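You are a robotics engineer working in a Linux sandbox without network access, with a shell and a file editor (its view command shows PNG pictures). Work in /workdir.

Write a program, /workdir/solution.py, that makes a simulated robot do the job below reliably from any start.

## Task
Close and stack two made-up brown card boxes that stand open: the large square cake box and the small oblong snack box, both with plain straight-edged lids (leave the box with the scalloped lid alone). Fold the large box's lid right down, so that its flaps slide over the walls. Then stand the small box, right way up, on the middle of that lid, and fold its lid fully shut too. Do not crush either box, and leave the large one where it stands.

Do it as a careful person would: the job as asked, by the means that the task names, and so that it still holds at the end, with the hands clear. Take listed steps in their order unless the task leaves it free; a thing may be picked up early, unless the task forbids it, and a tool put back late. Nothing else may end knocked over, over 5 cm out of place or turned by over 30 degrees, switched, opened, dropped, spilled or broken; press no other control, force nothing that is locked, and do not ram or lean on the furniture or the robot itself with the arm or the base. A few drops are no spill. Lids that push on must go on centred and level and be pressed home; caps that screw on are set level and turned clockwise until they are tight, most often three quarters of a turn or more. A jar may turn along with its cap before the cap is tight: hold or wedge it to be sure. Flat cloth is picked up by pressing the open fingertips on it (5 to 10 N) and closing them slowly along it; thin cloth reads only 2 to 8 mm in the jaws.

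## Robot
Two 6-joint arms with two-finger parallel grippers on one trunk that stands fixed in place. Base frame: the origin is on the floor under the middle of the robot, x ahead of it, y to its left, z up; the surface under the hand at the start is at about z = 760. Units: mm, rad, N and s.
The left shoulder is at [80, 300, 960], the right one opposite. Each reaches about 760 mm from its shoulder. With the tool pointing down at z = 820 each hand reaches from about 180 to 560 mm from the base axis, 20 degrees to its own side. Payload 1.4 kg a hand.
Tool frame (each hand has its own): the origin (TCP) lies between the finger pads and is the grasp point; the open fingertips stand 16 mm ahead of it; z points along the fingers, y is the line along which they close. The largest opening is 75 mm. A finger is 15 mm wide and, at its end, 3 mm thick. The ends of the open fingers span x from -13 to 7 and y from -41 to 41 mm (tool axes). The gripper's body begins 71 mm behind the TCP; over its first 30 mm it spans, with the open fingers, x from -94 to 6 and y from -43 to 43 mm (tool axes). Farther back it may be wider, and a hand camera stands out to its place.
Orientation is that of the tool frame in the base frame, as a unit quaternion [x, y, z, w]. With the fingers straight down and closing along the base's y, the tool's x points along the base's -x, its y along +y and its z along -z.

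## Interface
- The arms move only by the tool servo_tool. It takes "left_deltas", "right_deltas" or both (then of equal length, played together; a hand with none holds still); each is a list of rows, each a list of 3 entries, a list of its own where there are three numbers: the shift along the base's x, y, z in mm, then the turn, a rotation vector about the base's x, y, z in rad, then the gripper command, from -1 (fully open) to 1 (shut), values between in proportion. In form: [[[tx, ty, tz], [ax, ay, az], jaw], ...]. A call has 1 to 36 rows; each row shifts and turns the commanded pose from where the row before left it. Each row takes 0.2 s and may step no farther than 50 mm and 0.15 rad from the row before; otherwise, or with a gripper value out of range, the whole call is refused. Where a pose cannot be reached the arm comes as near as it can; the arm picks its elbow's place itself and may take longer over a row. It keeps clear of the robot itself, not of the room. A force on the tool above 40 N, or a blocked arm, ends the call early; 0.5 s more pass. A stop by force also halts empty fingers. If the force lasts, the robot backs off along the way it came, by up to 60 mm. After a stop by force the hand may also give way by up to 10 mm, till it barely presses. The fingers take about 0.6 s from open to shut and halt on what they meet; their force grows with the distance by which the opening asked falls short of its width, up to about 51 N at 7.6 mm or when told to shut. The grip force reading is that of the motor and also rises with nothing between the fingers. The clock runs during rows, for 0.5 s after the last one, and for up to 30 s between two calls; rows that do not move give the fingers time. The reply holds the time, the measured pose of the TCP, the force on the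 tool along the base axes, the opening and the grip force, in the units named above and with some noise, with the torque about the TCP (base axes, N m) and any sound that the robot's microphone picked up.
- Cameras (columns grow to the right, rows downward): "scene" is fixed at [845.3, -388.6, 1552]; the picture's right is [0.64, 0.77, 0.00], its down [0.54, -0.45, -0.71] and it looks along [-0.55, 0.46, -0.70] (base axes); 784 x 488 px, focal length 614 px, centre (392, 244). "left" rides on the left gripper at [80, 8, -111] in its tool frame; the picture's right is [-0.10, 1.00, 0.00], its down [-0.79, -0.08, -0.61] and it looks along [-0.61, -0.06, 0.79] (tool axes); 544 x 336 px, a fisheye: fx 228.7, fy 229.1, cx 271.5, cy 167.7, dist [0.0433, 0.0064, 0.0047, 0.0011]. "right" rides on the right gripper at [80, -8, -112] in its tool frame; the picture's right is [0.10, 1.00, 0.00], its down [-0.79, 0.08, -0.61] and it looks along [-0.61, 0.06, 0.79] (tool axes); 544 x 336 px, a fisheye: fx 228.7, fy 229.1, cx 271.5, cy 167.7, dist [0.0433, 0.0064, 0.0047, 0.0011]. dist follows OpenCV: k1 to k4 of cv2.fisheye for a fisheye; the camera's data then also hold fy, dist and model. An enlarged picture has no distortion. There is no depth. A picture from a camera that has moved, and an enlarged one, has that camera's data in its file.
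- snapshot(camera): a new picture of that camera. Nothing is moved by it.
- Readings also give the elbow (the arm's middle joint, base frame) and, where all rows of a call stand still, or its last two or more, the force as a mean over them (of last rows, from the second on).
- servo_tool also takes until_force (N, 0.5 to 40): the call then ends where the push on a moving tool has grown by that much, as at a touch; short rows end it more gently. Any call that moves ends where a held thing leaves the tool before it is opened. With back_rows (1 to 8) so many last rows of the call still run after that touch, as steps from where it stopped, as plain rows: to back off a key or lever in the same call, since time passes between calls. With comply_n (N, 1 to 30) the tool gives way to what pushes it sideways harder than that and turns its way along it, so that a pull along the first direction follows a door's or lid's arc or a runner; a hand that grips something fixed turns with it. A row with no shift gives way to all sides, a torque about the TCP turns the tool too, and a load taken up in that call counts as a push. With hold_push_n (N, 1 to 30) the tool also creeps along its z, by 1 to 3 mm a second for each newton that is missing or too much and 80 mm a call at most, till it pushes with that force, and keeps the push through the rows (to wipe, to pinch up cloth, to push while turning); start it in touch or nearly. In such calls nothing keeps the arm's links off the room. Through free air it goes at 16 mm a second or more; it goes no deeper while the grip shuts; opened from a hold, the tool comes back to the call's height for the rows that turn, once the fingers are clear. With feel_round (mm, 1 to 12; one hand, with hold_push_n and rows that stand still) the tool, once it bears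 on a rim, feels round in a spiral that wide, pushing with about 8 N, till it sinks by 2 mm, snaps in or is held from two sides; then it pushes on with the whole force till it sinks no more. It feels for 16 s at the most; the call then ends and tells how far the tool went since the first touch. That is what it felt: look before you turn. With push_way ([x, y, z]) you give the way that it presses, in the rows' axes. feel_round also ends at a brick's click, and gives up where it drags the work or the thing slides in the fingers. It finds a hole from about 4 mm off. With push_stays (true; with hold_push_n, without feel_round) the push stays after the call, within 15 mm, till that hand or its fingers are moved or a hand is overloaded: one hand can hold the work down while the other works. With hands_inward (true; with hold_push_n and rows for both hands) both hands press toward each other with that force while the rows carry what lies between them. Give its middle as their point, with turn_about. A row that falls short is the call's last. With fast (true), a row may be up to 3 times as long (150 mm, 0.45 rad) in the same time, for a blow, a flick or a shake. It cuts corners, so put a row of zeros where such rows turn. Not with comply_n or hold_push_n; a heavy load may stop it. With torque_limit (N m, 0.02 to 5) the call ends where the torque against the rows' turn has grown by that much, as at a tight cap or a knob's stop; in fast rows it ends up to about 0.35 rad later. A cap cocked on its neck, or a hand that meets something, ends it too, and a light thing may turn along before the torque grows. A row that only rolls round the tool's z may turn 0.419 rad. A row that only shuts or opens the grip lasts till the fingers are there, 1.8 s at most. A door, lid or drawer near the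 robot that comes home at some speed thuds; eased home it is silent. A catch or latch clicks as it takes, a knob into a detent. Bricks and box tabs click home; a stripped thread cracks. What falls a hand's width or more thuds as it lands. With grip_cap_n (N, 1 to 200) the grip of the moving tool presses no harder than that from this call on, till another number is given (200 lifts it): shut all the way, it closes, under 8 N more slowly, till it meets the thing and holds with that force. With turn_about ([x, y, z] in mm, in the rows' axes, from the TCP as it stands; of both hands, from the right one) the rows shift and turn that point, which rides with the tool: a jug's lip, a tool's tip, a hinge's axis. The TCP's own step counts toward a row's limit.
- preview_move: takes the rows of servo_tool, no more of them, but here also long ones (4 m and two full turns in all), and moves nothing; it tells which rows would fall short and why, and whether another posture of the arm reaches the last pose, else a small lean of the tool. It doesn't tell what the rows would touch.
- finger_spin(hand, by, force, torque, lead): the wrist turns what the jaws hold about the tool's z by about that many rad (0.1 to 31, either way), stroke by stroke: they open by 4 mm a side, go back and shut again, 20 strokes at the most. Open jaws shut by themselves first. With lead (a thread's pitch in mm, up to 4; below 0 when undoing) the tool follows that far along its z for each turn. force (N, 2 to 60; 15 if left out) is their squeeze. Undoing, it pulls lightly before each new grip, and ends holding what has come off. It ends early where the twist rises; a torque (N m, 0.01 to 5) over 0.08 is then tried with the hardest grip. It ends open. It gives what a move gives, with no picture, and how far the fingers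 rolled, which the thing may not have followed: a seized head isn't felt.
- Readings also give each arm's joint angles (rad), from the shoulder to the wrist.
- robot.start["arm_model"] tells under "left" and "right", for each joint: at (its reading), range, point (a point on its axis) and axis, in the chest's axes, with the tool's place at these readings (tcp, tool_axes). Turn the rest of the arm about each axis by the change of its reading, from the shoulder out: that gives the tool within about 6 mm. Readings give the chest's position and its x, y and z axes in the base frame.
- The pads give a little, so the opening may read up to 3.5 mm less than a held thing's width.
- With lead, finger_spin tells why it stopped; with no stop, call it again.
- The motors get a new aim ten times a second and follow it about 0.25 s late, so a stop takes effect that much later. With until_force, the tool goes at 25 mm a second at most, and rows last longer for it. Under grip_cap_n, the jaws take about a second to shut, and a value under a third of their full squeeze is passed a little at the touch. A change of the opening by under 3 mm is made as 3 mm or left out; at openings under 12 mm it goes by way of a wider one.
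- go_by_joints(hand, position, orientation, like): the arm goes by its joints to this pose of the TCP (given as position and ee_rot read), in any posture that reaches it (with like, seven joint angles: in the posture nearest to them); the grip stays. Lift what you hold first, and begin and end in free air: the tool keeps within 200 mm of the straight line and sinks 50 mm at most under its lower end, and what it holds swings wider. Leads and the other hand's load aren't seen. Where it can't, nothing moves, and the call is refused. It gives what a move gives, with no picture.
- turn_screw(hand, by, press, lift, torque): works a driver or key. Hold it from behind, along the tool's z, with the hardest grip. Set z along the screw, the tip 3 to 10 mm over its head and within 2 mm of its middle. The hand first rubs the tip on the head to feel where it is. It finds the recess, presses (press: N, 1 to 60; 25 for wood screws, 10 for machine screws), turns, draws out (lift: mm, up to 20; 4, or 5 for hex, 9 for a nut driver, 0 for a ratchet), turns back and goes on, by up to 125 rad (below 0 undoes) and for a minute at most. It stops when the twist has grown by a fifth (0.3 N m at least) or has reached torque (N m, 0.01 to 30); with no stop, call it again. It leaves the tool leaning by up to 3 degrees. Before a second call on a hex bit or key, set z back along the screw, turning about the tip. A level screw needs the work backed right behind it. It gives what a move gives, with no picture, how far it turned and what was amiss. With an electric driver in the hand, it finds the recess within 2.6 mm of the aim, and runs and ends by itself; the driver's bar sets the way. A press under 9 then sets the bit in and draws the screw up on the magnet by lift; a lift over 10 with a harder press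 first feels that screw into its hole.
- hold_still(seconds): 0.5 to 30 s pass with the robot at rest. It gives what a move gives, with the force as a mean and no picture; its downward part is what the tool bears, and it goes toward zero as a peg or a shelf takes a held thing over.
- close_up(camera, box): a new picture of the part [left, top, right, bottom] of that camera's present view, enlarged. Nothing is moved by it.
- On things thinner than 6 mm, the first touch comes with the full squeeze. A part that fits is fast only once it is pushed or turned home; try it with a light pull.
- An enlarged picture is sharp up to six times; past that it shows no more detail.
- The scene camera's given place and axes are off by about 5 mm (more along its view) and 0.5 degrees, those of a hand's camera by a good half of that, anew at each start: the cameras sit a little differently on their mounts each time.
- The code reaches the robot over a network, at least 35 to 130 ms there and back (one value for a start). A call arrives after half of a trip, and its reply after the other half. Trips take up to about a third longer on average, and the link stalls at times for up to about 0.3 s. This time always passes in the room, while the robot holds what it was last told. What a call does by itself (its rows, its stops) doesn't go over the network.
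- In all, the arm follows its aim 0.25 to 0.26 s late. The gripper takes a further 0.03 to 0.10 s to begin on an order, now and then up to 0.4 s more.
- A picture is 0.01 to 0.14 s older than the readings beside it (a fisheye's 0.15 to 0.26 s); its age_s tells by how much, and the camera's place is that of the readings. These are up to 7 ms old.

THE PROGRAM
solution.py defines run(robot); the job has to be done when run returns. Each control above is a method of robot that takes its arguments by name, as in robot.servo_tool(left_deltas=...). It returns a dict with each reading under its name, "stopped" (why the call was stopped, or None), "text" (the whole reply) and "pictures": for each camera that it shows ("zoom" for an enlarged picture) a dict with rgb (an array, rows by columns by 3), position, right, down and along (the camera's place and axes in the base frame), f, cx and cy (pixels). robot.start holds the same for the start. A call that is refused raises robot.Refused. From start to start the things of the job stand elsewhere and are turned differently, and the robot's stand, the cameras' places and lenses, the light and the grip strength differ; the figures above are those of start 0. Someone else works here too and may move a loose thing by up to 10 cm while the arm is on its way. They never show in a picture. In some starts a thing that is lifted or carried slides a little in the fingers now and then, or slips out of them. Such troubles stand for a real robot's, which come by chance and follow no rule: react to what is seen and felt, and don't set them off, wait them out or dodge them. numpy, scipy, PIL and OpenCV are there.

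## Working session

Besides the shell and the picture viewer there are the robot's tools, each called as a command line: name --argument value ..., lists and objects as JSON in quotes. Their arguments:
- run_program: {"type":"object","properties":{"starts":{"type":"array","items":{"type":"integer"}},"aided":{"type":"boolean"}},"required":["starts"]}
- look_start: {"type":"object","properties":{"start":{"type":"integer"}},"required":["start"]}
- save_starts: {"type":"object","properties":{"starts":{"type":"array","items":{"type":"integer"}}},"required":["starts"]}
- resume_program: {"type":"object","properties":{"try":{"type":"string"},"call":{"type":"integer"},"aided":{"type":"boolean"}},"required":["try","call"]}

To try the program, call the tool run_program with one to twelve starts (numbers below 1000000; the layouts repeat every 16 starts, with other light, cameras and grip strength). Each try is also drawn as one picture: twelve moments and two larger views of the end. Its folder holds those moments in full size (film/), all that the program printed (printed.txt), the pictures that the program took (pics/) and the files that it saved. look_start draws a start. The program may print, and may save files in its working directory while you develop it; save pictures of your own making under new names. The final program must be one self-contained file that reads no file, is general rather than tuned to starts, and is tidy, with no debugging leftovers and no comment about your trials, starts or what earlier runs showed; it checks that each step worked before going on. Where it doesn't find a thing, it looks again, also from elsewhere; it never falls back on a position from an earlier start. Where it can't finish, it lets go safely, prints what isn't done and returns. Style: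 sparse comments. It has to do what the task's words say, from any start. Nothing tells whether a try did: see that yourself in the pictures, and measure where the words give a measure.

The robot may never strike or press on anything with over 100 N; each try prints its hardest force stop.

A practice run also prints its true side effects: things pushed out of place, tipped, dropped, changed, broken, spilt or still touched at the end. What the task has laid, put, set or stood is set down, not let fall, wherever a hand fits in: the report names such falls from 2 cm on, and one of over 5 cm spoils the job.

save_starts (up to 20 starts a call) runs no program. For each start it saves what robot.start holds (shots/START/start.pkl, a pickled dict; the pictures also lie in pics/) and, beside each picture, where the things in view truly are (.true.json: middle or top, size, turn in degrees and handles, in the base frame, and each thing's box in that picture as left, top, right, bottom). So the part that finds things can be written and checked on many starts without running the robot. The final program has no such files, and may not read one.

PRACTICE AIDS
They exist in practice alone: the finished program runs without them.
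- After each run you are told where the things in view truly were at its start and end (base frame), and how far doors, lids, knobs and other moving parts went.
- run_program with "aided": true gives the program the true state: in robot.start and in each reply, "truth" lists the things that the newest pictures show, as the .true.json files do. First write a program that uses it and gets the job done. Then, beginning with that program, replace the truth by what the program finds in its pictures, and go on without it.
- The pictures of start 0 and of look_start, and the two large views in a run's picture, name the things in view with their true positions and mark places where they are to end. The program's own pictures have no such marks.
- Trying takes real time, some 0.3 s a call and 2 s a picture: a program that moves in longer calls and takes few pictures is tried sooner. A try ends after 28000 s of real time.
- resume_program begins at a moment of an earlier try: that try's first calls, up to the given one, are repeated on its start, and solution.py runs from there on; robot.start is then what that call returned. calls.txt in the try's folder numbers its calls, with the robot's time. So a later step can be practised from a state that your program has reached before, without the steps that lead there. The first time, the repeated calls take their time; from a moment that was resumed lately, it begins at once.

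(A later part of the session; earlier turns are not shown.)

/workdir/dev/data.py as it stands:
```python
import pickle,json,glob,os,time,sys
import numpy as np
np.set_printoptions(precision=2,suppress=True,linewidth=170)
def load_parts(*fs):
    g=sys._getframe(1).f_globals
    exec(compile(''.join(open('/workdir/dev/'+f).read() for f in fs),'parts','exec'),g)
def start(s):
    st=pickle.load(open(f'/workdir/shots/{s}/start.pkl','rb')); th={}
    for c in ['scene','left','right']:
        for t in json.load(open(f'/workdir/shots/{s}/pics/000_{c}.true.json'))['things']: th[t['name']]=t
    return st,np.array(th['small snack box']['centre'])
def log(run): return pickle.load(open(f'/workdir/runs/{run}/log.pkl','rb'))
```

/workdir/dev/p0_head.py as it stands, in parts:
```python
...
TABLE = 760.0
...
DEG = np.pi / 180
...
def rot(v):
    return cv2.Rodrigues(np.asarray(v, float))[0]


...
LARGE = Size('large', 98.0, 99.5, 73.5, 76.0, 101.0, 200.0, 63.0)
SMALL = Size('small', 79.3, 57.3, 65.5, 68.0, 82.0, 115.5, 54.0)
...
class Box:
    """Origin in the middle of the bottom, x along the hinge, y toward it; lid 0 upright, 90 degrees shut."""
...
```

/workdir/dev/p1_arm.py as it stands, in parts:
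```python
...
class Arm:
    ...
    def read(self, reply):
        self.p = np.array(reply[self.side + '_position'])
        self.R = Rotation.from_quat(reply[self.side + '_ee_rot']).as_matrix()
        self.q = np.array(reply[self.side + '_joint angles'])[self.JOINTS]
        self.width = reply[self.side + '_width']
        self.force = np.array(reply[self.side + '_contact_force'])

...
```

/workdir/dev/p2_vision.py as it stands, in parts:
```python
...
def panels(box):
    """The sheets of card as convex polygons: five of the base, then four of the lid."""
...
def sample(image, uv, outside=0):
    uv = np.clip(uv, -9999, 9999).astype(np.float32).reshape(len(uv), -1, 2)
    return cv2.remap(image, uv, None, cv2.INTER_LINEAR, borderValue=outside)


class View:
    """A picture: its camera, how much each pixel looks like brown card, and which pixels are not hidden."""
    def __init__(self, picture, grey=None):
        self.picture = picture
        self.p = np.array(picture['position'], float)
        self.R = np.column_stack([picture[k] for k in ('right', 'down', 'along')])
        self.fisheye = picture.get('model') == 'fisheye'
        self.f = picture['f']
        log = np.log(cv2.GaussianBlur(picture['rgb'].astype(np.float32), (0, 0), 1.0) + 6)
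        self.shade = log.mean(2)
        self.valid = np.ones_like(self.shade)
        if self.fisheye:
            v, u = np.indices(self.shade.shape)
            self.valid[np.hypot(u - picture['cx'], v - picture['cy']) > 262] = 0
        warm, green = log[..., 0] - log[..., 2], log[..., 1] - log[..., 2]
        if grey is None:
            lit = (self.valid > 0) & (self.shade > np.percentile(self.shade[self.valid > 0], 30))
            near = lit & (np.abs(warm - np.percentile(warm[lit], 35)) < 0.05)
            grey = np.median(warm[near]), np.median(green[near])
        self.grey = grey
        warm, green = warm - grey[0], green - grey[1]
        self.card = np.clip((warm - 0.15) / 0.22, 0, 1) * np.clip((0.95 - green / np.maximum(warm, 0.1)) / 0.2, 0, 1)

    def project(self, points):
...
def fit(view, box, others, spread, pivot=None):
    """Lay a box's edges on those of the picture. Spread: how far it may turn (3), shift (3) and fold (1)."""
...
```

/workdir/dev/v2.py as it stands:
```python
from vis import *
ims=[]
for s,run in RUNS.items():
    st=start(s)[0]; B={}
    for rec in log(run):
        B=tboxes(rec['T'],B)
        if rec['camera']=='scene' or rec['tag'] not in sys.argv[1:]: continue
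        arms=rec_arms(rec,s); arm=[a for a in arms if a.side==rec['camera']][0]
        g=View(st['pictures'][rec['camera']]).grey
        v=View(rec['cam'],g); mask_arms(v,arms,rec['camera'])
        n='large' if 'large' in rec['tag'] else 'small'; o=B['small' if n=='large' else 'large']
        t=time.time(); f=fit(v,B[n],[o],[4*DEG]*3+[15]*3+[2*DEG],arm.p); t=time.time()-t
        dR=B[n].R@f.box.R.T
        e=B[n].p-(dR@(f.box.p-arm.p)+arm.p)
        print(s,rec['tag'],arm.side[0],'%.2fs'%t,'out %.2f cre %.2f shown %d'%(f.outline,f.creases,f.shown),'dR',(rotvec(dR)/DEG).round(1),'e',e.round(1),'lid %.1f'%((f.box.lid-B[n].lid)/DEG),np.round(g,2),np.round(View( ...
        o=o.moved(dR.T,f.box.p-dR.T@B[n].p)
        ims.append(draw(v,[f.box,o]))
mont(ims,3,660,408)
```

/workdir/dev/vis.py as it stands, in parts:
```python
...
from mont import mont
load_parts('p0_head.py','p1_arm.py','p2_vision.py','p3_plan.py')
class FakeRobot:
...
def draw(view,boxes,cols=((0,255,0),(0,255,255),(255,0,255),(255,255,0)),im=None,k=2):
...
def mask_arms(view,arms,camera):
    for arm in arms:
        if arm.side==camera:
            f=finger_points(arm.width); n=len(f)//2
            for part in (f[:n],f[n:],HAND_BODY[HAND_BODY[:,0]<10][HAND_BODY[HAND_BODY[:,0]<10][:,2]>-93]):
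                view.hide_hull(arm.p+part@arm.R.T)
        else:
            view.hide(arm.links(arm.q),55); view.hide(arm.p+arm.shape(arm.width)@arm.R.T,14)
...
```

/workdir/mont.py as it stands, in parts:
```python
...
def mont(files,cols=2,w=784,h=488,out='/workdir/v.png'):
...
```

View /workdir/v.png

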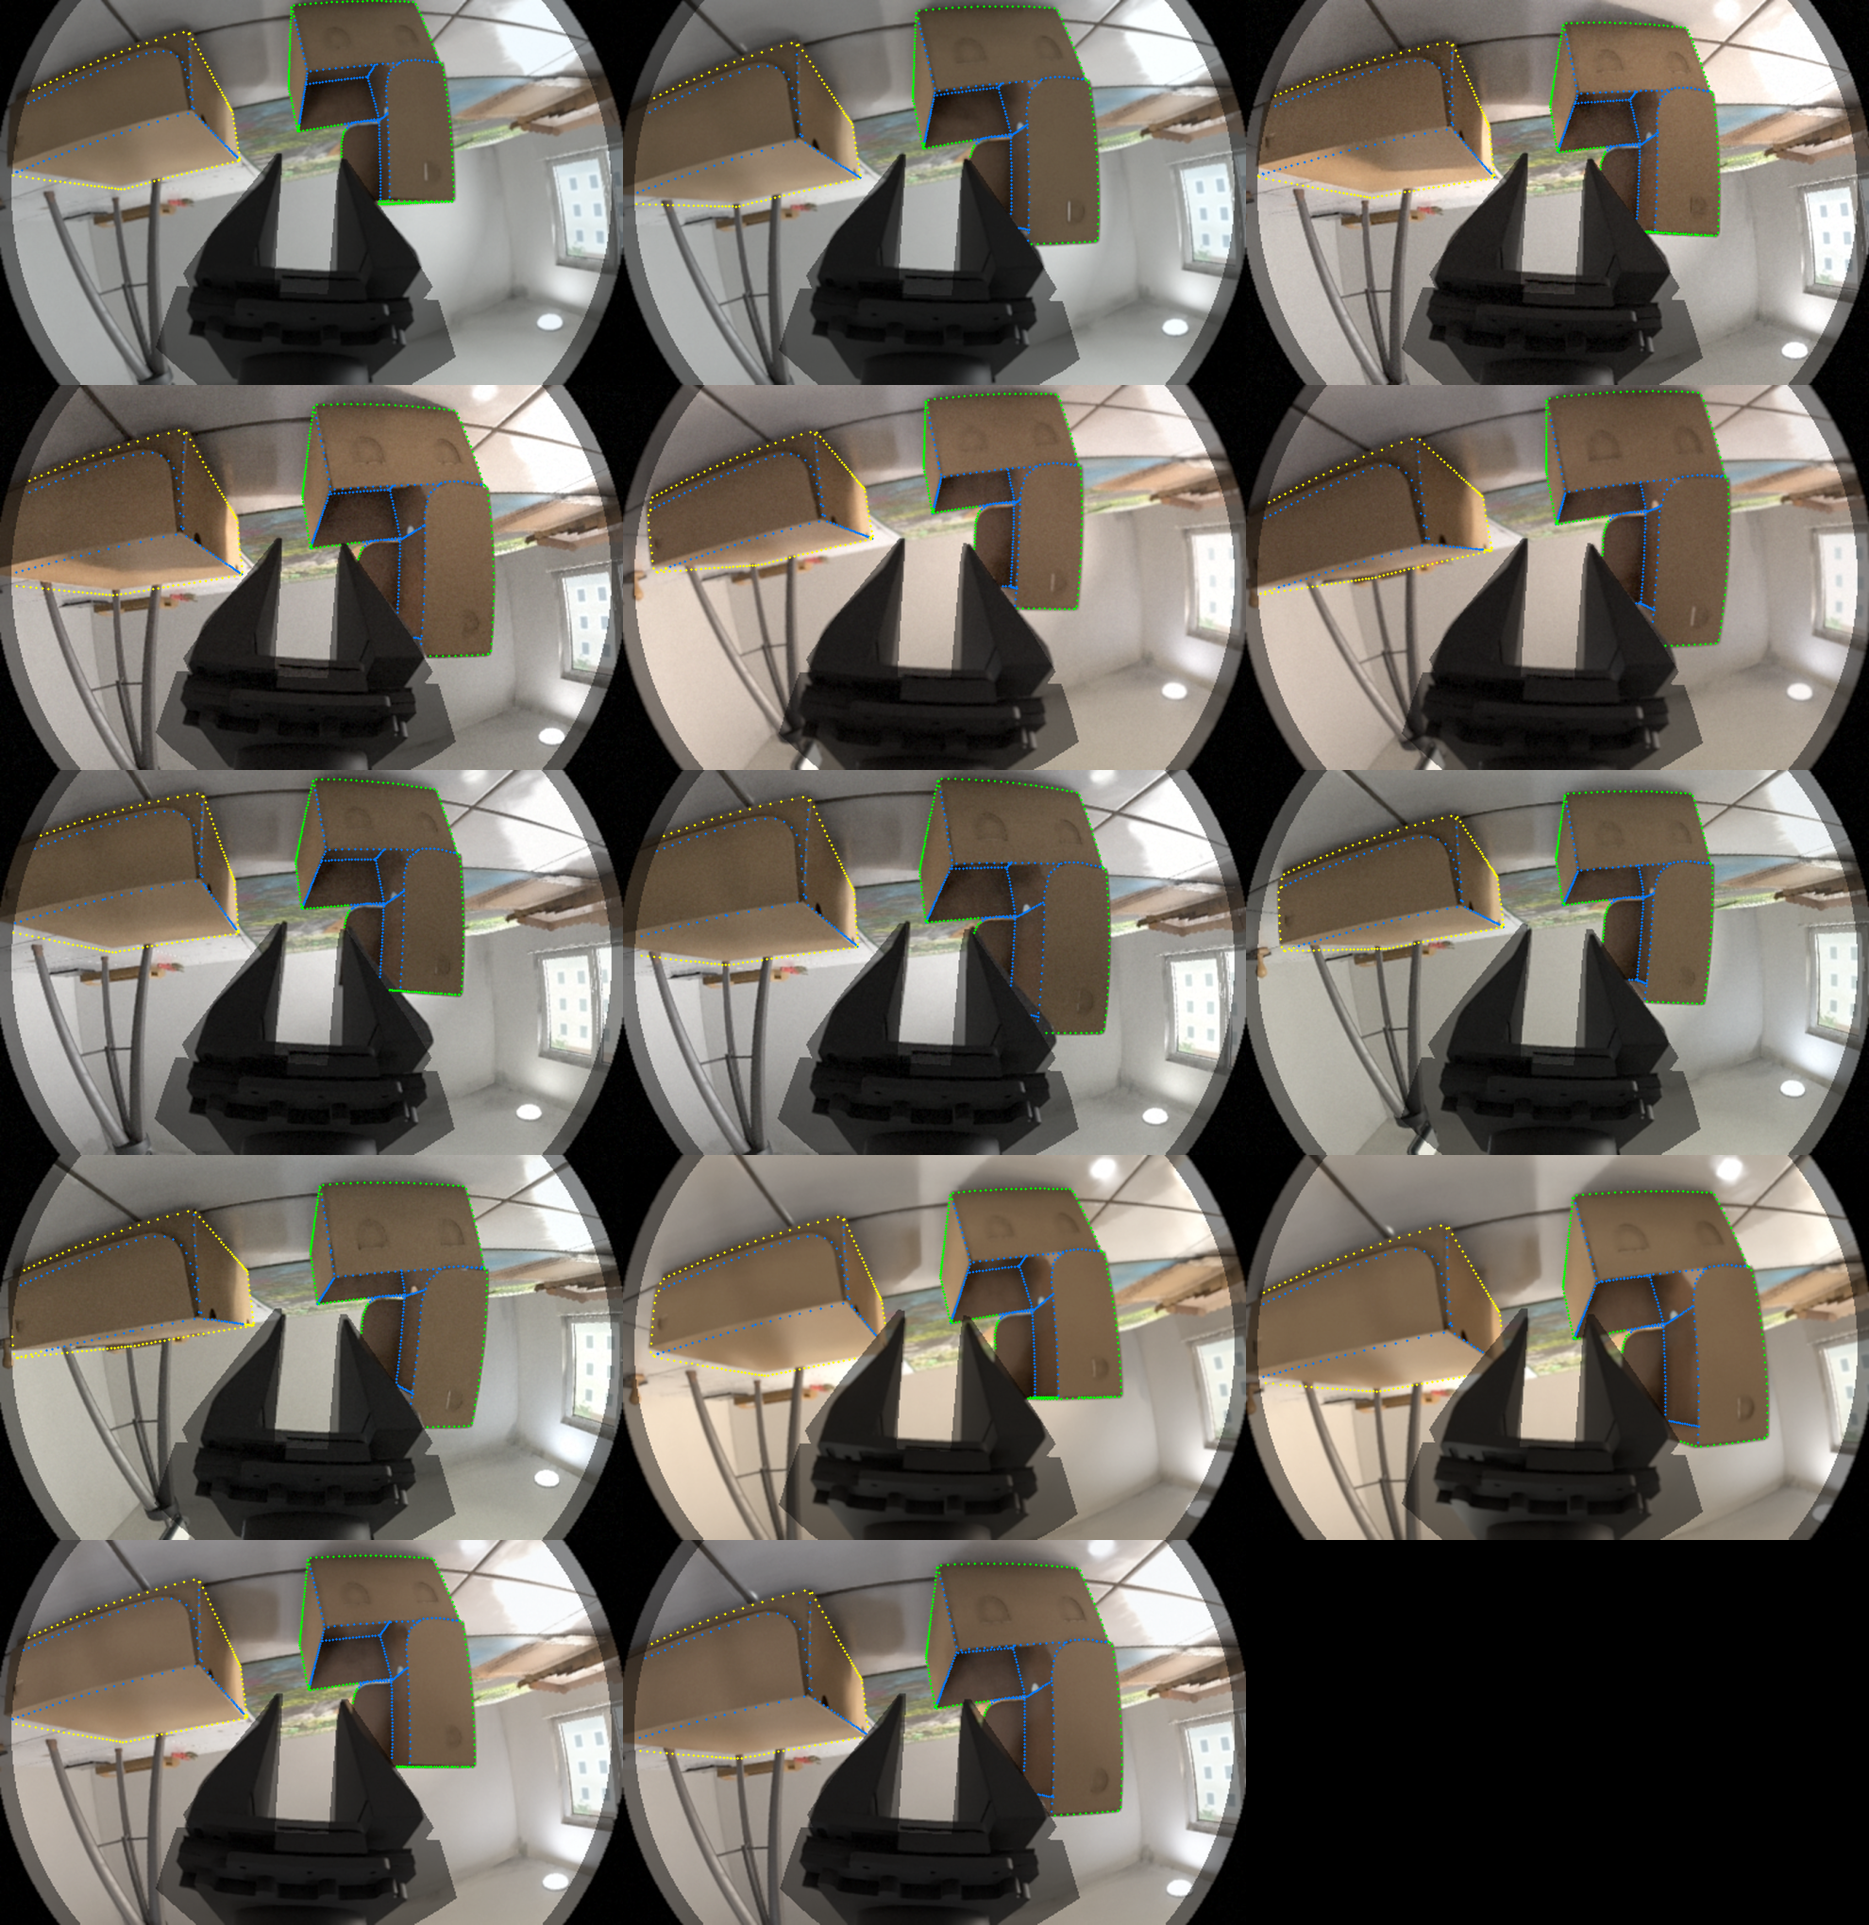

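```bash
cd /workdir/dev; sed -i 's/mont(ims,3,660,408)/mont(ims,4,480,296)/' v2.py; python3 v2.py prefold_large prefold_small | cut -c1-120
```

```text
12 prefold_large r 0.04s out 0.78 cre 0.68 shown 844 dR [ 2.  -2.9 -2.5] e [-2.1 10.5 10.1] lid 1.0 [0.02 0.02] [-0.    
12 prefold_small r 0.05s out 0.87 cre 0.59 shown 689 dR [-0.  -3.2  0.3] e [-10.   17.4   8.7] lid -1.0 [0.02 0.02] [-0.
0 prefold_large l 0.04s out 0.83 cre 0.34 shown 874 dR [ 1.6  1.  -2.5] e [ 7.   3.3 -4.7] lid -1.2 [0.16 0.07] [0.09 0.
0 prefold_small l 0.04s out 0.94 cre 0.48 shown 668 dR [ 1.7 -0.  -0.6] e [ 3.5  6.7 -7.2] lid -0.3 [0.16 0.07] [0.11 0.
1 prefold_large l 0.03s out 0.81 cre 0.00 shown 674 dR [ 2.  -0.5  2.7] e [-4.3 -2.3  0.4] lid -0.6 [0.1  0.03] [0.16 0.
1 prefold_small l 0.04s out 0.49 cre 0.59 shown 759 dR [ 0.7 -0.4  3.1] e [-3.5  1.4 -1.1] lid 0.1 [0.1  0.03] [0.16 0.0
3 prefold_large r 0.04s out 0.76 cre 0.45 shown 829 dR [-1.  -0.1  0.3] e [-0.2  2.2  8.1] lid 1.2 [0.05 0.03] [0.03 0.0
3 prefold_small r 0.05s out 0.88 cre 0.64 shown 662 dR [-3.9 -0.6  2.6] e [-8.1  9.7  8.7] lid -0.5 [0.05 0.03] [0.03 0.
4 prefold_large l 0.04s out 0.77 cre 0.94 shown 650 dR [ 1.2 -0.4  1.5] e [ 1.5  0.2 -0.1] lid -0.3 [0.12 0.08] [0.16 0.
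4 prefold_small l 0.05s out 0.88 cre 0.85 shown 591 dR [ 2.9 -1.1  3.6] e [11.8 -3.8 -3.4] lid 2.0 [0.12 0.08] [0.18 0.1
6 prefold_large r 0.04s out 0.82 cre 0.84 shown 892 dR [ 1.1  2.1 -2.6] e [ -4.1  -4.9 -10.8] lid 0.3 [0.17 0.09] [0.26 
6 prefold_small l 0.04s out 0.75 cre 0.32 shown 732 dR [-1.4 -3.4  2.2] e [-3.5  2.4  6.7] lid -0.5 [0.19 0.09] [0.23 0.
11 prefold_large l 0.03s out 0.78 cre 0.00 shown 634 dR [2.3 0.3 0.6] e [-1.   3.2 -1.9] lid -0.4 [0.12 0.05] [0.2  0.09
11 prefold_small l 0.04s out 0.83 cre 0.61 shown 664 dR [ 0.2  0.1 -0.3] e [-1.8  6.6 -3.2] lid -0.6 [0.12 0.05] [0.19 0
```

View /workdir/v.png

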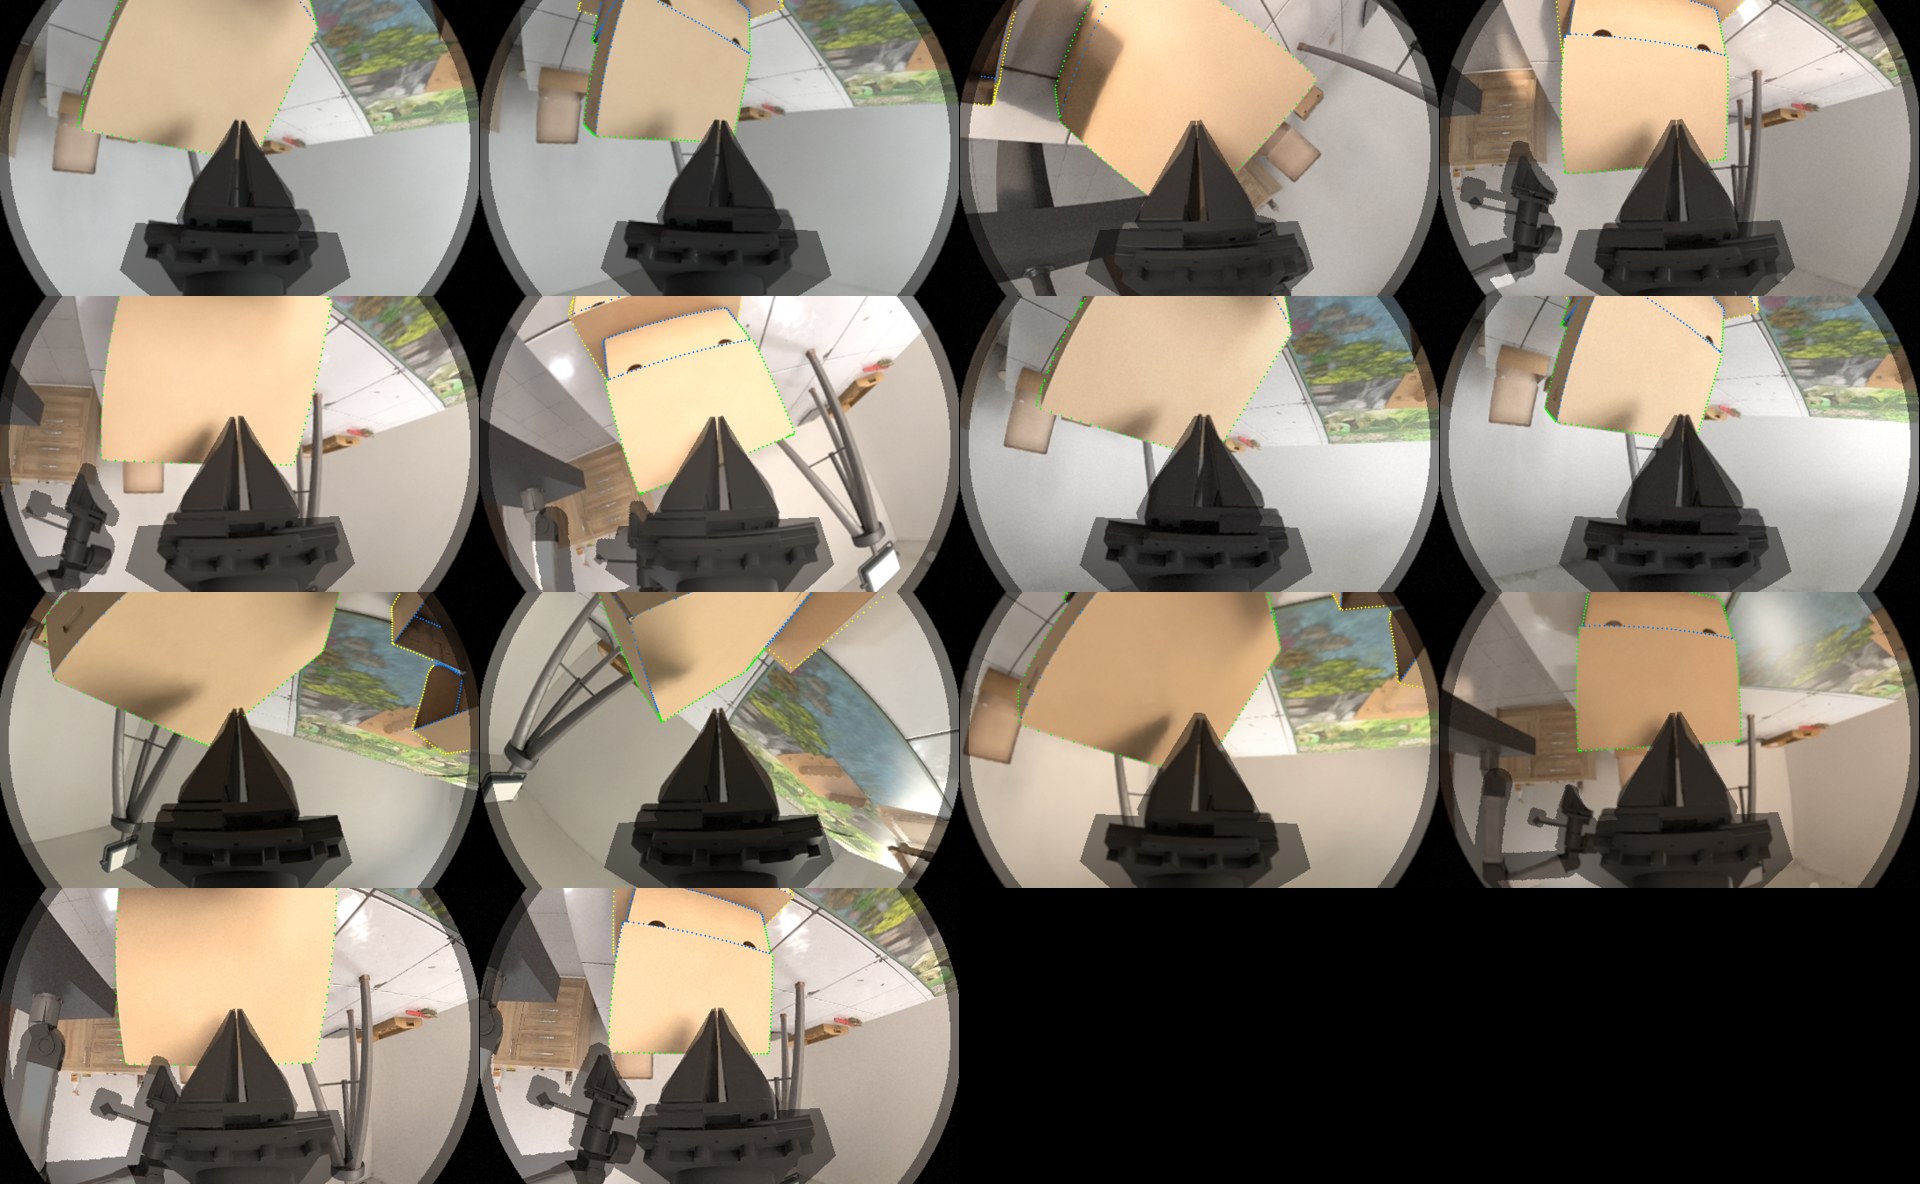

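```bash
cd /workdir/dev; python3 - <<'E'
s=open('p2_vision.py').read()
s=s.replace("""        warm, green = warm - grey[0], green - grey[1]
""","""        warm, green = warm - grey[0], green - grey[1]
        warm = np.where(log[..., 0] > np.log(250), np.maximum(warm, 1.8 * green), warm)
""")
s+='''

def candidates(view, shapes, others, count):
    """Places in the work area where one of the shapes (boxes at x = y = 0) would fill a brown patch."""
    vote = view.valid * (2 * view.card - 1)
    for polygon in (v for box in others for v in panels(box)):
        cv2.fillConvexPoly(vote, view.project(polygon).astype(np.int32), 0)
    places = np.mgrid[230:800:14, -560:560:14, 0:1].reshape(3, -1).T
    ways = np.exp(1j * np.linspace(0, 2 * np.pi, 12, endpoint=False))
    ways = np.column_stack([ways.real, ways.imag])
    found = []
    for box in shapes:
        polygons = panels(box)
        middles = np.array([v.mean(0) for v in polygons])
        votes = sample(vote, view.project(places[:, None] + middles))
        likely = places[(votes.mean(1) > 0.2) & ((votes < -0.5).sum(1) < 2)]
        if not len(likely):
            continue
        inner = np.vstack([middles] + [m + 0.8 * (v[:4] - m) for m, v in zip(middles, polygons)])
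        filled = sample(vote, view.project(likely[:, None] + inner)).mean(1)
        corners = view.project(likely[:, None] + np.vstack(polygons))
        hull = np.take_along_axis(corners, (corners @ ways.T).argmax(1)[..., None], 1)
        margin = 14 * view.f / np.linalg.norm(likely + box.p - view.p, axis=1)[:, None, None]
        ring = hull + margin * ways
        scores = filled - sample(vote, np.hstack([ring, (ring + np.roll(ring, 1, 1)) / 2])).mean(1)
        found += [(scores[i], replace(box, p=box.p + likely[i])) for i in np.argsort(-scores)[:40]]
    chosen = []
    for _, box in sorted(found, key=lambda f: -f[0]):
        if all(apart(box, b) > 45 for b in chosen):
            chosen.append(box)
            if len(chosen) == count:
                break
    return chosen


def apart(a, b):
    """How far the farthest corner of one box is from the same corner of the other."""
    return np.linalg.norm(np.vstack(panels(a)) - np.vstack(panels(b)), axis=1).max()
'''
open('p2_vision.py','w').write(s)
E
cat > v3.py <<'E'
from vis import *
ims=[]
a,b=int(sys.argv[1]),int(sys.argv[2])
for s in range(a,b):
    st,c=start(s); arms=[Arm(FakeRobot(st),h) for h in ('right','left')]
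    v=View(st['pictures']['scene']); mask_arms(v,arms,'scene')
    T={'large':Box(LARGE,c+[20,-240,2],np.eye(3),34.4*DEG),'small':Box(SMALL,c,np.eye(3),14*DEG)}
    got=[]; out='%d'%s; t=time.time()
    for size in (LARGE,SMALL):
        shapes=[Box(size,TABLE*Z,rot(y*DEG*Z),l*DEG) for y in range(0,360,15) for l in (5,25,45)]
        fs=[]
        for cand in candidates(v,shapes,got,10):
            try: fs.append(fit(v,cand,got,[DEG,DEG,8*DEG,14,14,3,10*DEG]))
            except Trouble: pass
        k=max(range(len(fs)),key=lambda i:fs[i].score); f=fs[k]; got.append(f.box)
        rest=[g.score for g in fs if apart(g.box,f.box)>30]
        out+=' | #%d sc %4d/%4d o%.2f c%.2f sh%4d d%s y%.1f l%.1f'%(k,f.score,max(rest,default=0),f.outline,f.creases,f.shown,(f.box.p-T[size.name].p).round().astype(int),f.box.yaw/DEG,(f.box.lid-T[size.name].lid)/DEG)
    print(out,'%.1fs'%(time.time()-t))
    ims.append(draw(v,got))
mont(ims,4,490,305)
E
python3 v3.py 0 20
```

```text
0 | #3 sc  892/ 325 o0.89 c0.90 sh1500 d[-5  2 -5] y-0.2 l-0.5 | #5 sc  827/ 310 o0.93 c0.83 sh1405 d[-5  2 -3] y-0.0 l-0.4 1.6s
1 | #5 sc  945/ 379 o0.89 c0.81 sh1678 d[-6  3 -3] y-0.9 l-1.0 | #0 sc  749/ 448 o0.90 c0.78 sh1290 d[-3  1 -4] y-0.5 l-0.8 1.5s
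2 | #6 sc  696/ 289 o0.86 c0.81 sh1292 d[ 2  0 -2] y-0.4 l-0.4 | #9 sc  735/ 286 o0.94 c0.79 sh1271 d[ 2  1 -4] y-0.5 l-0.1 1.7s
3 | #3 sc  746/ 502 o0.82 c0.80 sh1455 d[ 3  5 -2] y-1.2 l-0.1 | #0 sc  665/ 310 o0.89 c0.82 sh1165 d[ 7  3 -2] y-1.3 l0.6 1.5s
4 | #2 sc  928/ 322 o0.92 c0.92 sh1498 d[-2 -1 -4] y-0.0 l-0.6 | #1 sc  726/ 235 o0.92 c0.75 sh1305 d[-1 -1 -4] y-0.5 l-0.2 1.5s
5 | #8 sc 1130/ 549 o0.93 c0.84 sh1865 d[-3 -1 -3] y0.5 l0.6 | #0 sc  756/ 482 o0.91 c0.74 sh1334 d[-3 -3 -3] y0.7 l-0.9 1.8s
6 | #1 sc  763/ 351 o0.83 c0.84 sh1432 d[-3 10 -8] y0.1 l-0.4 | #0 sc  709/ 335 o0.90 c0.83 sh1239 d[-3  7 -5] y0.5 l0.8 1.8s
7 | #3 sc  829/ 300 o0.85 c0.91 sh1450 d[-4 -2 -2] y-0.1 l-1.0 | #2 sc  739/ 278 o0.94 c0.77 sh1277 d[-4 -1 -3] y-0.1 l-0.7 1.8s
8 | #5 sc  776/ 312 o0.82 c0.82 sh1492 d[-3 -8 -2] y-0.1 l0.4 | #2 sc  684/ 232 o0.89 c0.77 sh1244 d[ 0 -8 -4] y-0.5 l0.1 1.8s
9 | #9 sc 1042/ 496 o0.90 c0.88 sh1758 d[-12   4   0] y-0.0 l0.3 | #1 sc  670/ 431 o0.91 c0.76 sh1165 d[-11   4   0] y-0.5 l-0.6 1.6s
10 | #5 sc  711/ 215 o0.85 c0.81 sh1332 d[ 0  6 -8] y-0.0 l-0.1 | #1 sc  769/ 339 o0.93 c0.75 sh1394 d[ 1  4 -5] y-0.2 l0.3 1.6s
11 | #3 sc  821/ 286 o0.84 c0.85 sh1517 d[-1 -5  1] y-0.3 l-0.8 | #1 sc  721/ 318 o0.94 c0.80 sh1196 d[-2 -5 -2] y-0.3 l0.1 1.6s
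12 | #9 sc  922/ 337 o0.92 c0.78 sh1615 d[ 4  2 -7] y0.4 l0.5 | #8 sc  764/ 441 o0.91 c0.75 sh1335 d[ 6  1 -4] y-0.3 l0.4 1.6s
13 | #8 sc  847/ 378 o0.94 c0.81 sh1437 d[-15 -20  -3] y-0.5 l-1.2 | #0 sc  673/ 502 o0.84 c0.86 sh1221 d[-10 -17   1] y-1.0 l-1.2 1.5s
14 | #7 sc  892/ 409 o0.91 c0.75 sh1597 d[-7 11  1] y-0.6 l-0.6 | #5 sc  696/ 300 o0.94 c0.79 sh1167 d[-8 10  1] y-0.6 l-0.7 1.4s
15 | #7 sc  962/ 422 o0.85 c0.84 sh1760 d[ 5  2 -1] y-0.2 l-0.7 | #1 sc  750/ 387 o0.94 c0.83 sh1240 d[3 0 1] y-0.3 l0.1 1.4s
16 | #9 sc  903/ 305 o0.87 c0.81 sh1651 d[-16   4   1] y-0.7 l-1.3 | #7 sc  740/ 258 o0.96 c0.74 sh1283 d[-18   5  -2] y-0.4 l-0.3 1.6s
17 | #0 sc  952/ 364 o0.93 c0.84 sh1599 d[ 9 -4 -2] y-0.0 l0.1 | #8 sc  751/ 491 o0.94 c0.81 sh1251 d[12 -6 -1] y-0.0 l0.4 1.4s
18 | #0 sc  762/ 362 o0.89 c0.89 sh1290 d[ 2 -2 -3] y-0.1 l-0.7 | #1 sc  722/ 270 o0.92 c0.79 sh1262 d[ 2 -1 -4] y-0.3 l-0.1 1.5s
19 | #3 sc  721/ 244 o0.95 c0.86 sh1181 d[-1 -2 -3] y-0.1 l-0.4 | #3 sc  731/ 345 o0.96 c0.84 sh1174 d[-1 -2 -2] y-0.2 l-0.7 1.5s
```

View /workdir/v.png

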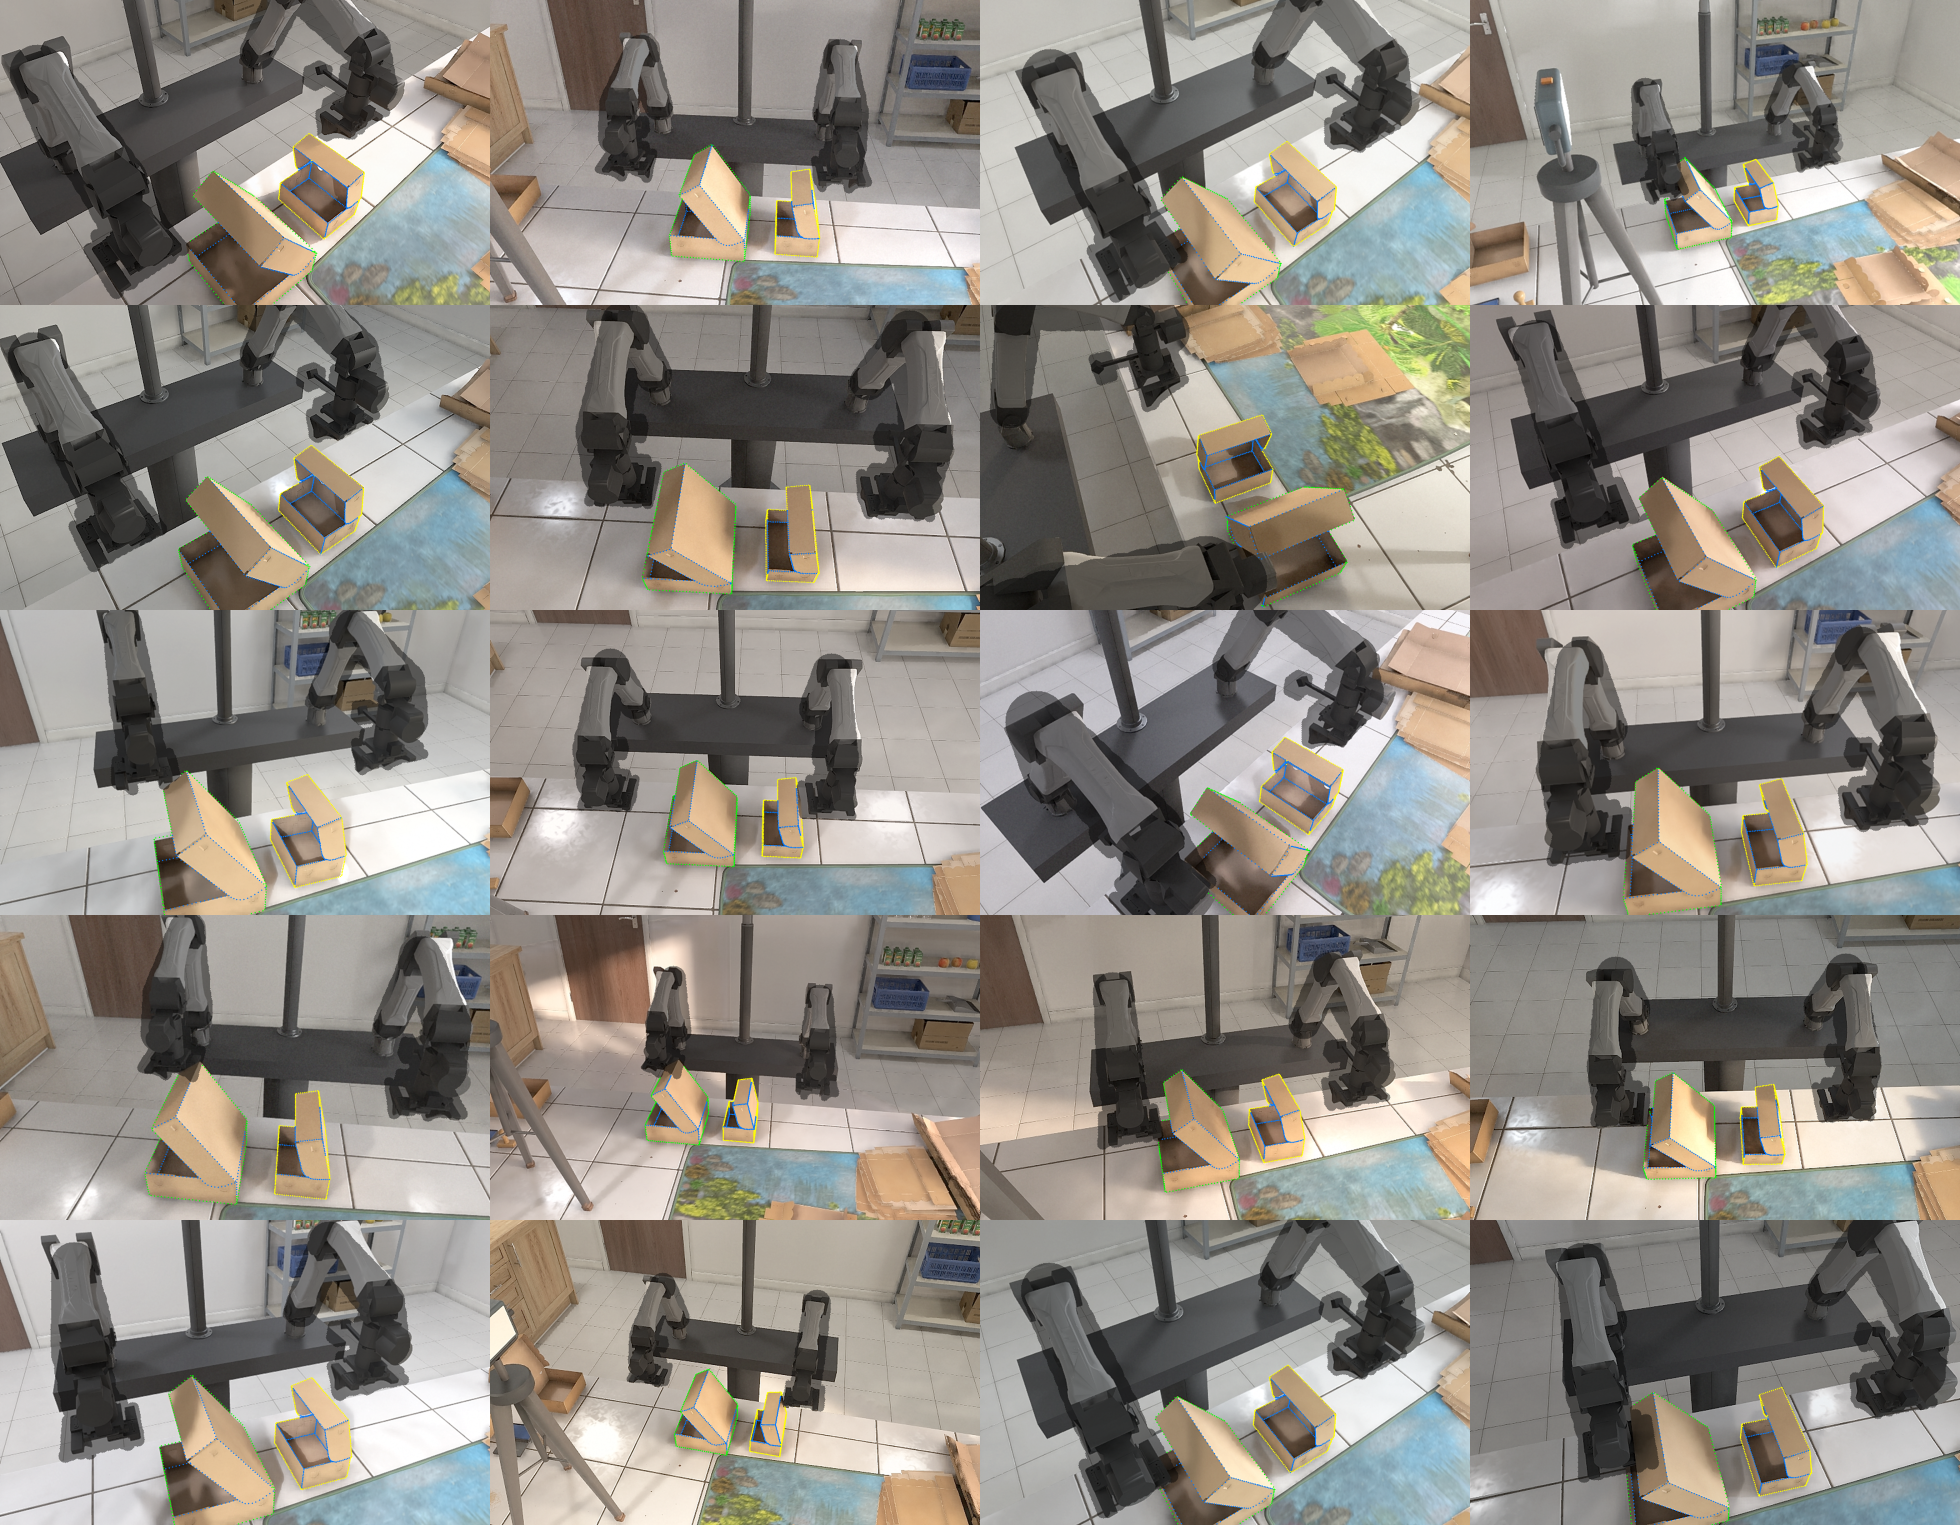

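```bash
cd /workdir/dev
python3 v3.py 20 56 | cut -c1-150 | awk '{print}' | sed 's/  */ /g'
```

```text
20 | #6 sc 779/ 356 o0.86 c0.81 sh1439 d[-5 3 -8] y0.7 l-0.5 | #8 sc 618/ 248 o0.83 c0.73 sh1255 d[-5 -1 -5] y-0.3 l0.5 1.7s
21 | #0 sc 911/ 257 o0.89 c0.85 sh1574 d[ 8 9 -5] y-0.6 l0.8 | #1 sc 692/ 324 o0.91 c0.78 sh1206 d[12 8 -4] y-0.9 l0.8 1.7s
22 | #1 sc 937/ 297 o0.94 c0.90 sh1490 d[ 3 -1 -2] y-0.4 l-0.0 | #2 sc 720/ 321 o0.95 c0.87 sh1153 d[ 5 -1 -3] y-0.7 l-0.4 1.5s
23 | #4 sc 840/ 303 o0.89 c0.89 sh1418 d[-10 3 -4] y-0.1 l-0.6 | #2 sc 761/ 280 o0.96 c0.79 sh1275 d[-9 5 -4] y-0.5 l-0.6 1.5s
24 | #7 sc 470/ 316 o0.82 c0.92 sh 863 d[-2 7 0] y0.6 l-0.7 | #1 sc 712/ 294 o0.94 c0.78 sh1234 d[ 1 8 -2] y0.9 l-0.0 1.4s
25 | #4 sc 963/ 368 o0.88 c0.84 sh1699 d[-4 7 -3] y-0.1 l0.3 | #0 sc 674/ 325 o0.93 c0.83 sh1117 d[-3 7 -3] y-0.4 l1.4 1.5s
26 | #9 sc 822/ 305 o0.88 c0.64 sh1676 d[-8 -8 -1] y-0.1 l-1.2 | #1 sc 732/ 397 o0.94 c0.69 sh1259 d[-6 -9 -2] y0.1 l-0.2 1.5s
27 | #2 sc 891/ 473 o0.88 c0.83 sh1578 d[ 4 -15 -1] y0.7 l-0.1 | #1 sc 751/ 440 o0.91 c0.76 sh1301 d[ 5 -16 -1] y-0.3 l-1.2 1.5s
28 | #2 sc 796/ 248 o0.88 c0.86 sh1393 d[-6 2 1] y-0.0 l0.9 | #1 sc 728/ 331 o0.94 c0.88 sh1174 d[-8 5 -2] y-0.6 l-0.2 1.5s
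29 | #7 sc 589/ 81 o0.90 c0.89 sh 985 d[-4 2 -3] y0.3 l-0.6 | #0 sc 781/ 339 o0.93 c0.89 sh1265 d[-4 2 -3] y0.5 l-0.2 1.4s
30 | #3 sc 850/ 406 o0.87 c0.85 sh1502 d[ 3 -5 -4] y-0.3 l-0.0 | #9 sc 669/ 260 o0.90 c0.72 sh1262 d[ 6 -6 -3] y-1.0 l0.0 1.6s
31 | #4 sc 849/ 453 o0.84 c0.76 sh1647 d[-8 9 -6] y-0.2 l0.4 | #1 sc 703/ 268 o0.91 c0.78 sh1248 d[-4 10 -4] y-1.2 l-0.1 1.5s
32 | #8 sc 847/ 353 o0.85 c0.92 sh1462 d[-2 -6 0] y0.3 l-1.1 | #2 sc 726/ 321 o0.94 c0.78 sh1245 d[-4 -4 -2] y-0.0 l-0.5 1.5s
33 | #8 sc 910/ 598 o0.87 c0.68 sh1766 d[-10 -5 -1] y0.4 l0.6 | #6 sc 694/ 434 o0.91 c0.61 sh1283 d[-11 -6 -2] y-0.0 l-0.2 1.4s
34 | #0 sc 971/ 506 o0.92 c0.88 sh1606 d[-6 1 -4] y-0.5 l-0.9 | #1 sc 721/ 425 o0.96 c0.85 sh1141 d[-3 -1 -2] y-0.6 l0.2 1.5s
35 | #2 sc 577/ 61 o0.89 c0.80 sh1050 d[ 1 11 -8] y0.7 l0.5 | #0 sc 675/ 366 o0.92 c0.79 sh1160 d[-1 10 -4] y0.0 l0.6 1.6s
36 | #1 sc 917/ 419 o0.92 c0.84 sh1554 d[ 7 -2 -2] y-0.4 l-0.3 | #5 sc 722/ 466 o0.97 c0.84 sh1139 d[ 9 -1 -2] y-0.3 l-0.8 1.6s
37 | #1 sc 940/ 479 o0.92 c0.75 sh1644 d[-10 5 -1] y-0.1 l0.9 | #0 sc 808/ 474 o0.96 c0.80 sh1285 d[-8 6 -1] y-0.5 l0.1 1.5s
38 | #8 sc 676/ 426 o0.85 c0.86 sh1212 d[ 8 1 -3] y0.0 l-0.4 | #7 sc 682/ 326 o0.92 c0.80 sh1177 d[ 9 1 -2] y0.6 l0.1 1.5s
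39 | #3 sc 1002/ 580 o0.93 c0.92 sh1600 d[ 0 6 -5] y0.0 l-0.3 | #1 sc 755/ 360 o0.94 c0.83 sh1258 d[-1 5 -4] y-0.1 l0.5 1.6s
40 | #6 sc 1060/ 491 o0.92 c0.85 sh1774 d[ 0 5 -1] y-0.2 l-0.1 | #1 sc 713/ 449 o0.87 c0.83 sh1278 d[3 4 0] y-1.1 l0.1 1.6s
41 | #8 sc 928/ 484 o0.89 c0.69 sh1742 d[-18 -2 -1] y-0.8 l-0.7 | #0 sc 667/ 287 o0.92 c0.83 sh1123 d[-17 -2 -2] y-0.6 l-0.1 1.5s
42 | #3 sc 814/ 296 o0.83 c0.87 sh1488 d[-3 8 -4] y-0.2 l-2.3 | #2 sc 739/ 297 o0.95 c0.78 sh1261 d[-3 8 -4] y-0.4 l0.2 1.6s
43 | #5 sc 925/ 445 o0.93 c0.83 sh1568 d[-2 -2 0] y-0.1 l-0.9 | #3 sc 768/ 350 o0.96 c0.89 sh1201 d[-2 -3 -1] y-0.4 l-0.1 1.6s
44 | #2 sc 609/ 255 o0.92 c0.90 sh 988 d[ 0 3 -3] y0.1 l-0.0 | #0 sc 741/ 314 o0.92 c0.83 sh1261 d[ 6 5 -5] y-0.1 l-0.0 1.5s
45 | #1 sc 945/ 404 o0.88 c0.81 sh1684 d[ 0 0 -4] y0.7 l0.7 | #1 sc 802/ 455 o0.92 c0.79 sh1348 d[-2 -3 -5] y0.3 l0.6 1.5s
46 | #4 sc 838/ 401 o0.90 c0.76 sh1505 d[ 4 0 -2] y-0.8 l-1.2 | #1 sc 692/ 395 o0.94 c0.79 sh1151 d[ 8 -2 -2] y-0.8 l0.2 1.4s
47 | #6 sc 953/ 583 o0.92 c0.71 sh1719 d[13 1 -3] y-0.1 l-0.4 | #0 sc 702/ 417 o0.92 c0.58 sh1270 d[21 -2 -1] y-0.6 l-1.0 1.5s
48 | #5 sc 963/ 331 o0.93 c0.81 sh1640 d[ 1 -12 -3] y0.2 l-0.2 | #0 sc 699/ 446 o0.91 c0.86 sh1169 d[ 4 -12 -2] y-0.1 l0.7 1.5s
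49 | #8 sc 987/ 445 o0.87 c0.90 sh1697 d[-7 -1 0] y-0.3 l-1.2 | #1 sc 689/ 295 o0.96 c0.80 sh1150 d[-8 0 -1] y-0.5 l-0.5 1.5s
50 | #6 sc 783/ 442 o0.89 c0.89 sh1328 d[ -5 -15 -5] y0.1 l-0.4 | #0 sc 616/ 274 o0.84 c0.74 sh1229 d[ -3 -18 -4] y-0.5 l0.8 1.6s
51 | #3 sc 697/ 208 o0.80 c0.85 sh1323 d[ 5 2 -5] y-0.4 l-0.5 | #1 sc 708/ 262 o0.91 c0.82 sh1214 d[ 7 1 -5] y-0.6 l0.2 1.5s
52 | #0 sc 912/ 343 o0.90 c0.81 sh1592 d[ 7 -12 -4] y-0.2 l0.4 | #0 sc 696/ 456 o0.92 c0.79 sh1206 d[ 10 -14 -1] y-0.1 l0.9 1.5s
53 | #4 sc 1050/ 544 o0.90 c0.88 sh1771 d[-7 8 -2] y0.0 l-0.5 | #6 sc 789/ 295 o0.97 c0.80 sh1321 d[-7 11 -2] y-0.3 l-0.7 1.5s
54 | #6 sc 958/ 331 o0.92 c0.80 sh1668 d[-15 4 -3] y-0.1 l0.2 | #5 sc 746/ 341 o0.95 c0.86 sh1198 d[-15 4 -2] y-0.3 l-0.1 1.5s
55 | #0 sc 646/ 116 o0.76 c0.75 sh1420 d[ 2 1 -2] y-0.3 l-0.9 | #4 sc 741/ 265 o0.96 c0.72 sh1312 d[ 5 2 -2] y-0.8 l-0.6 1.5s
```

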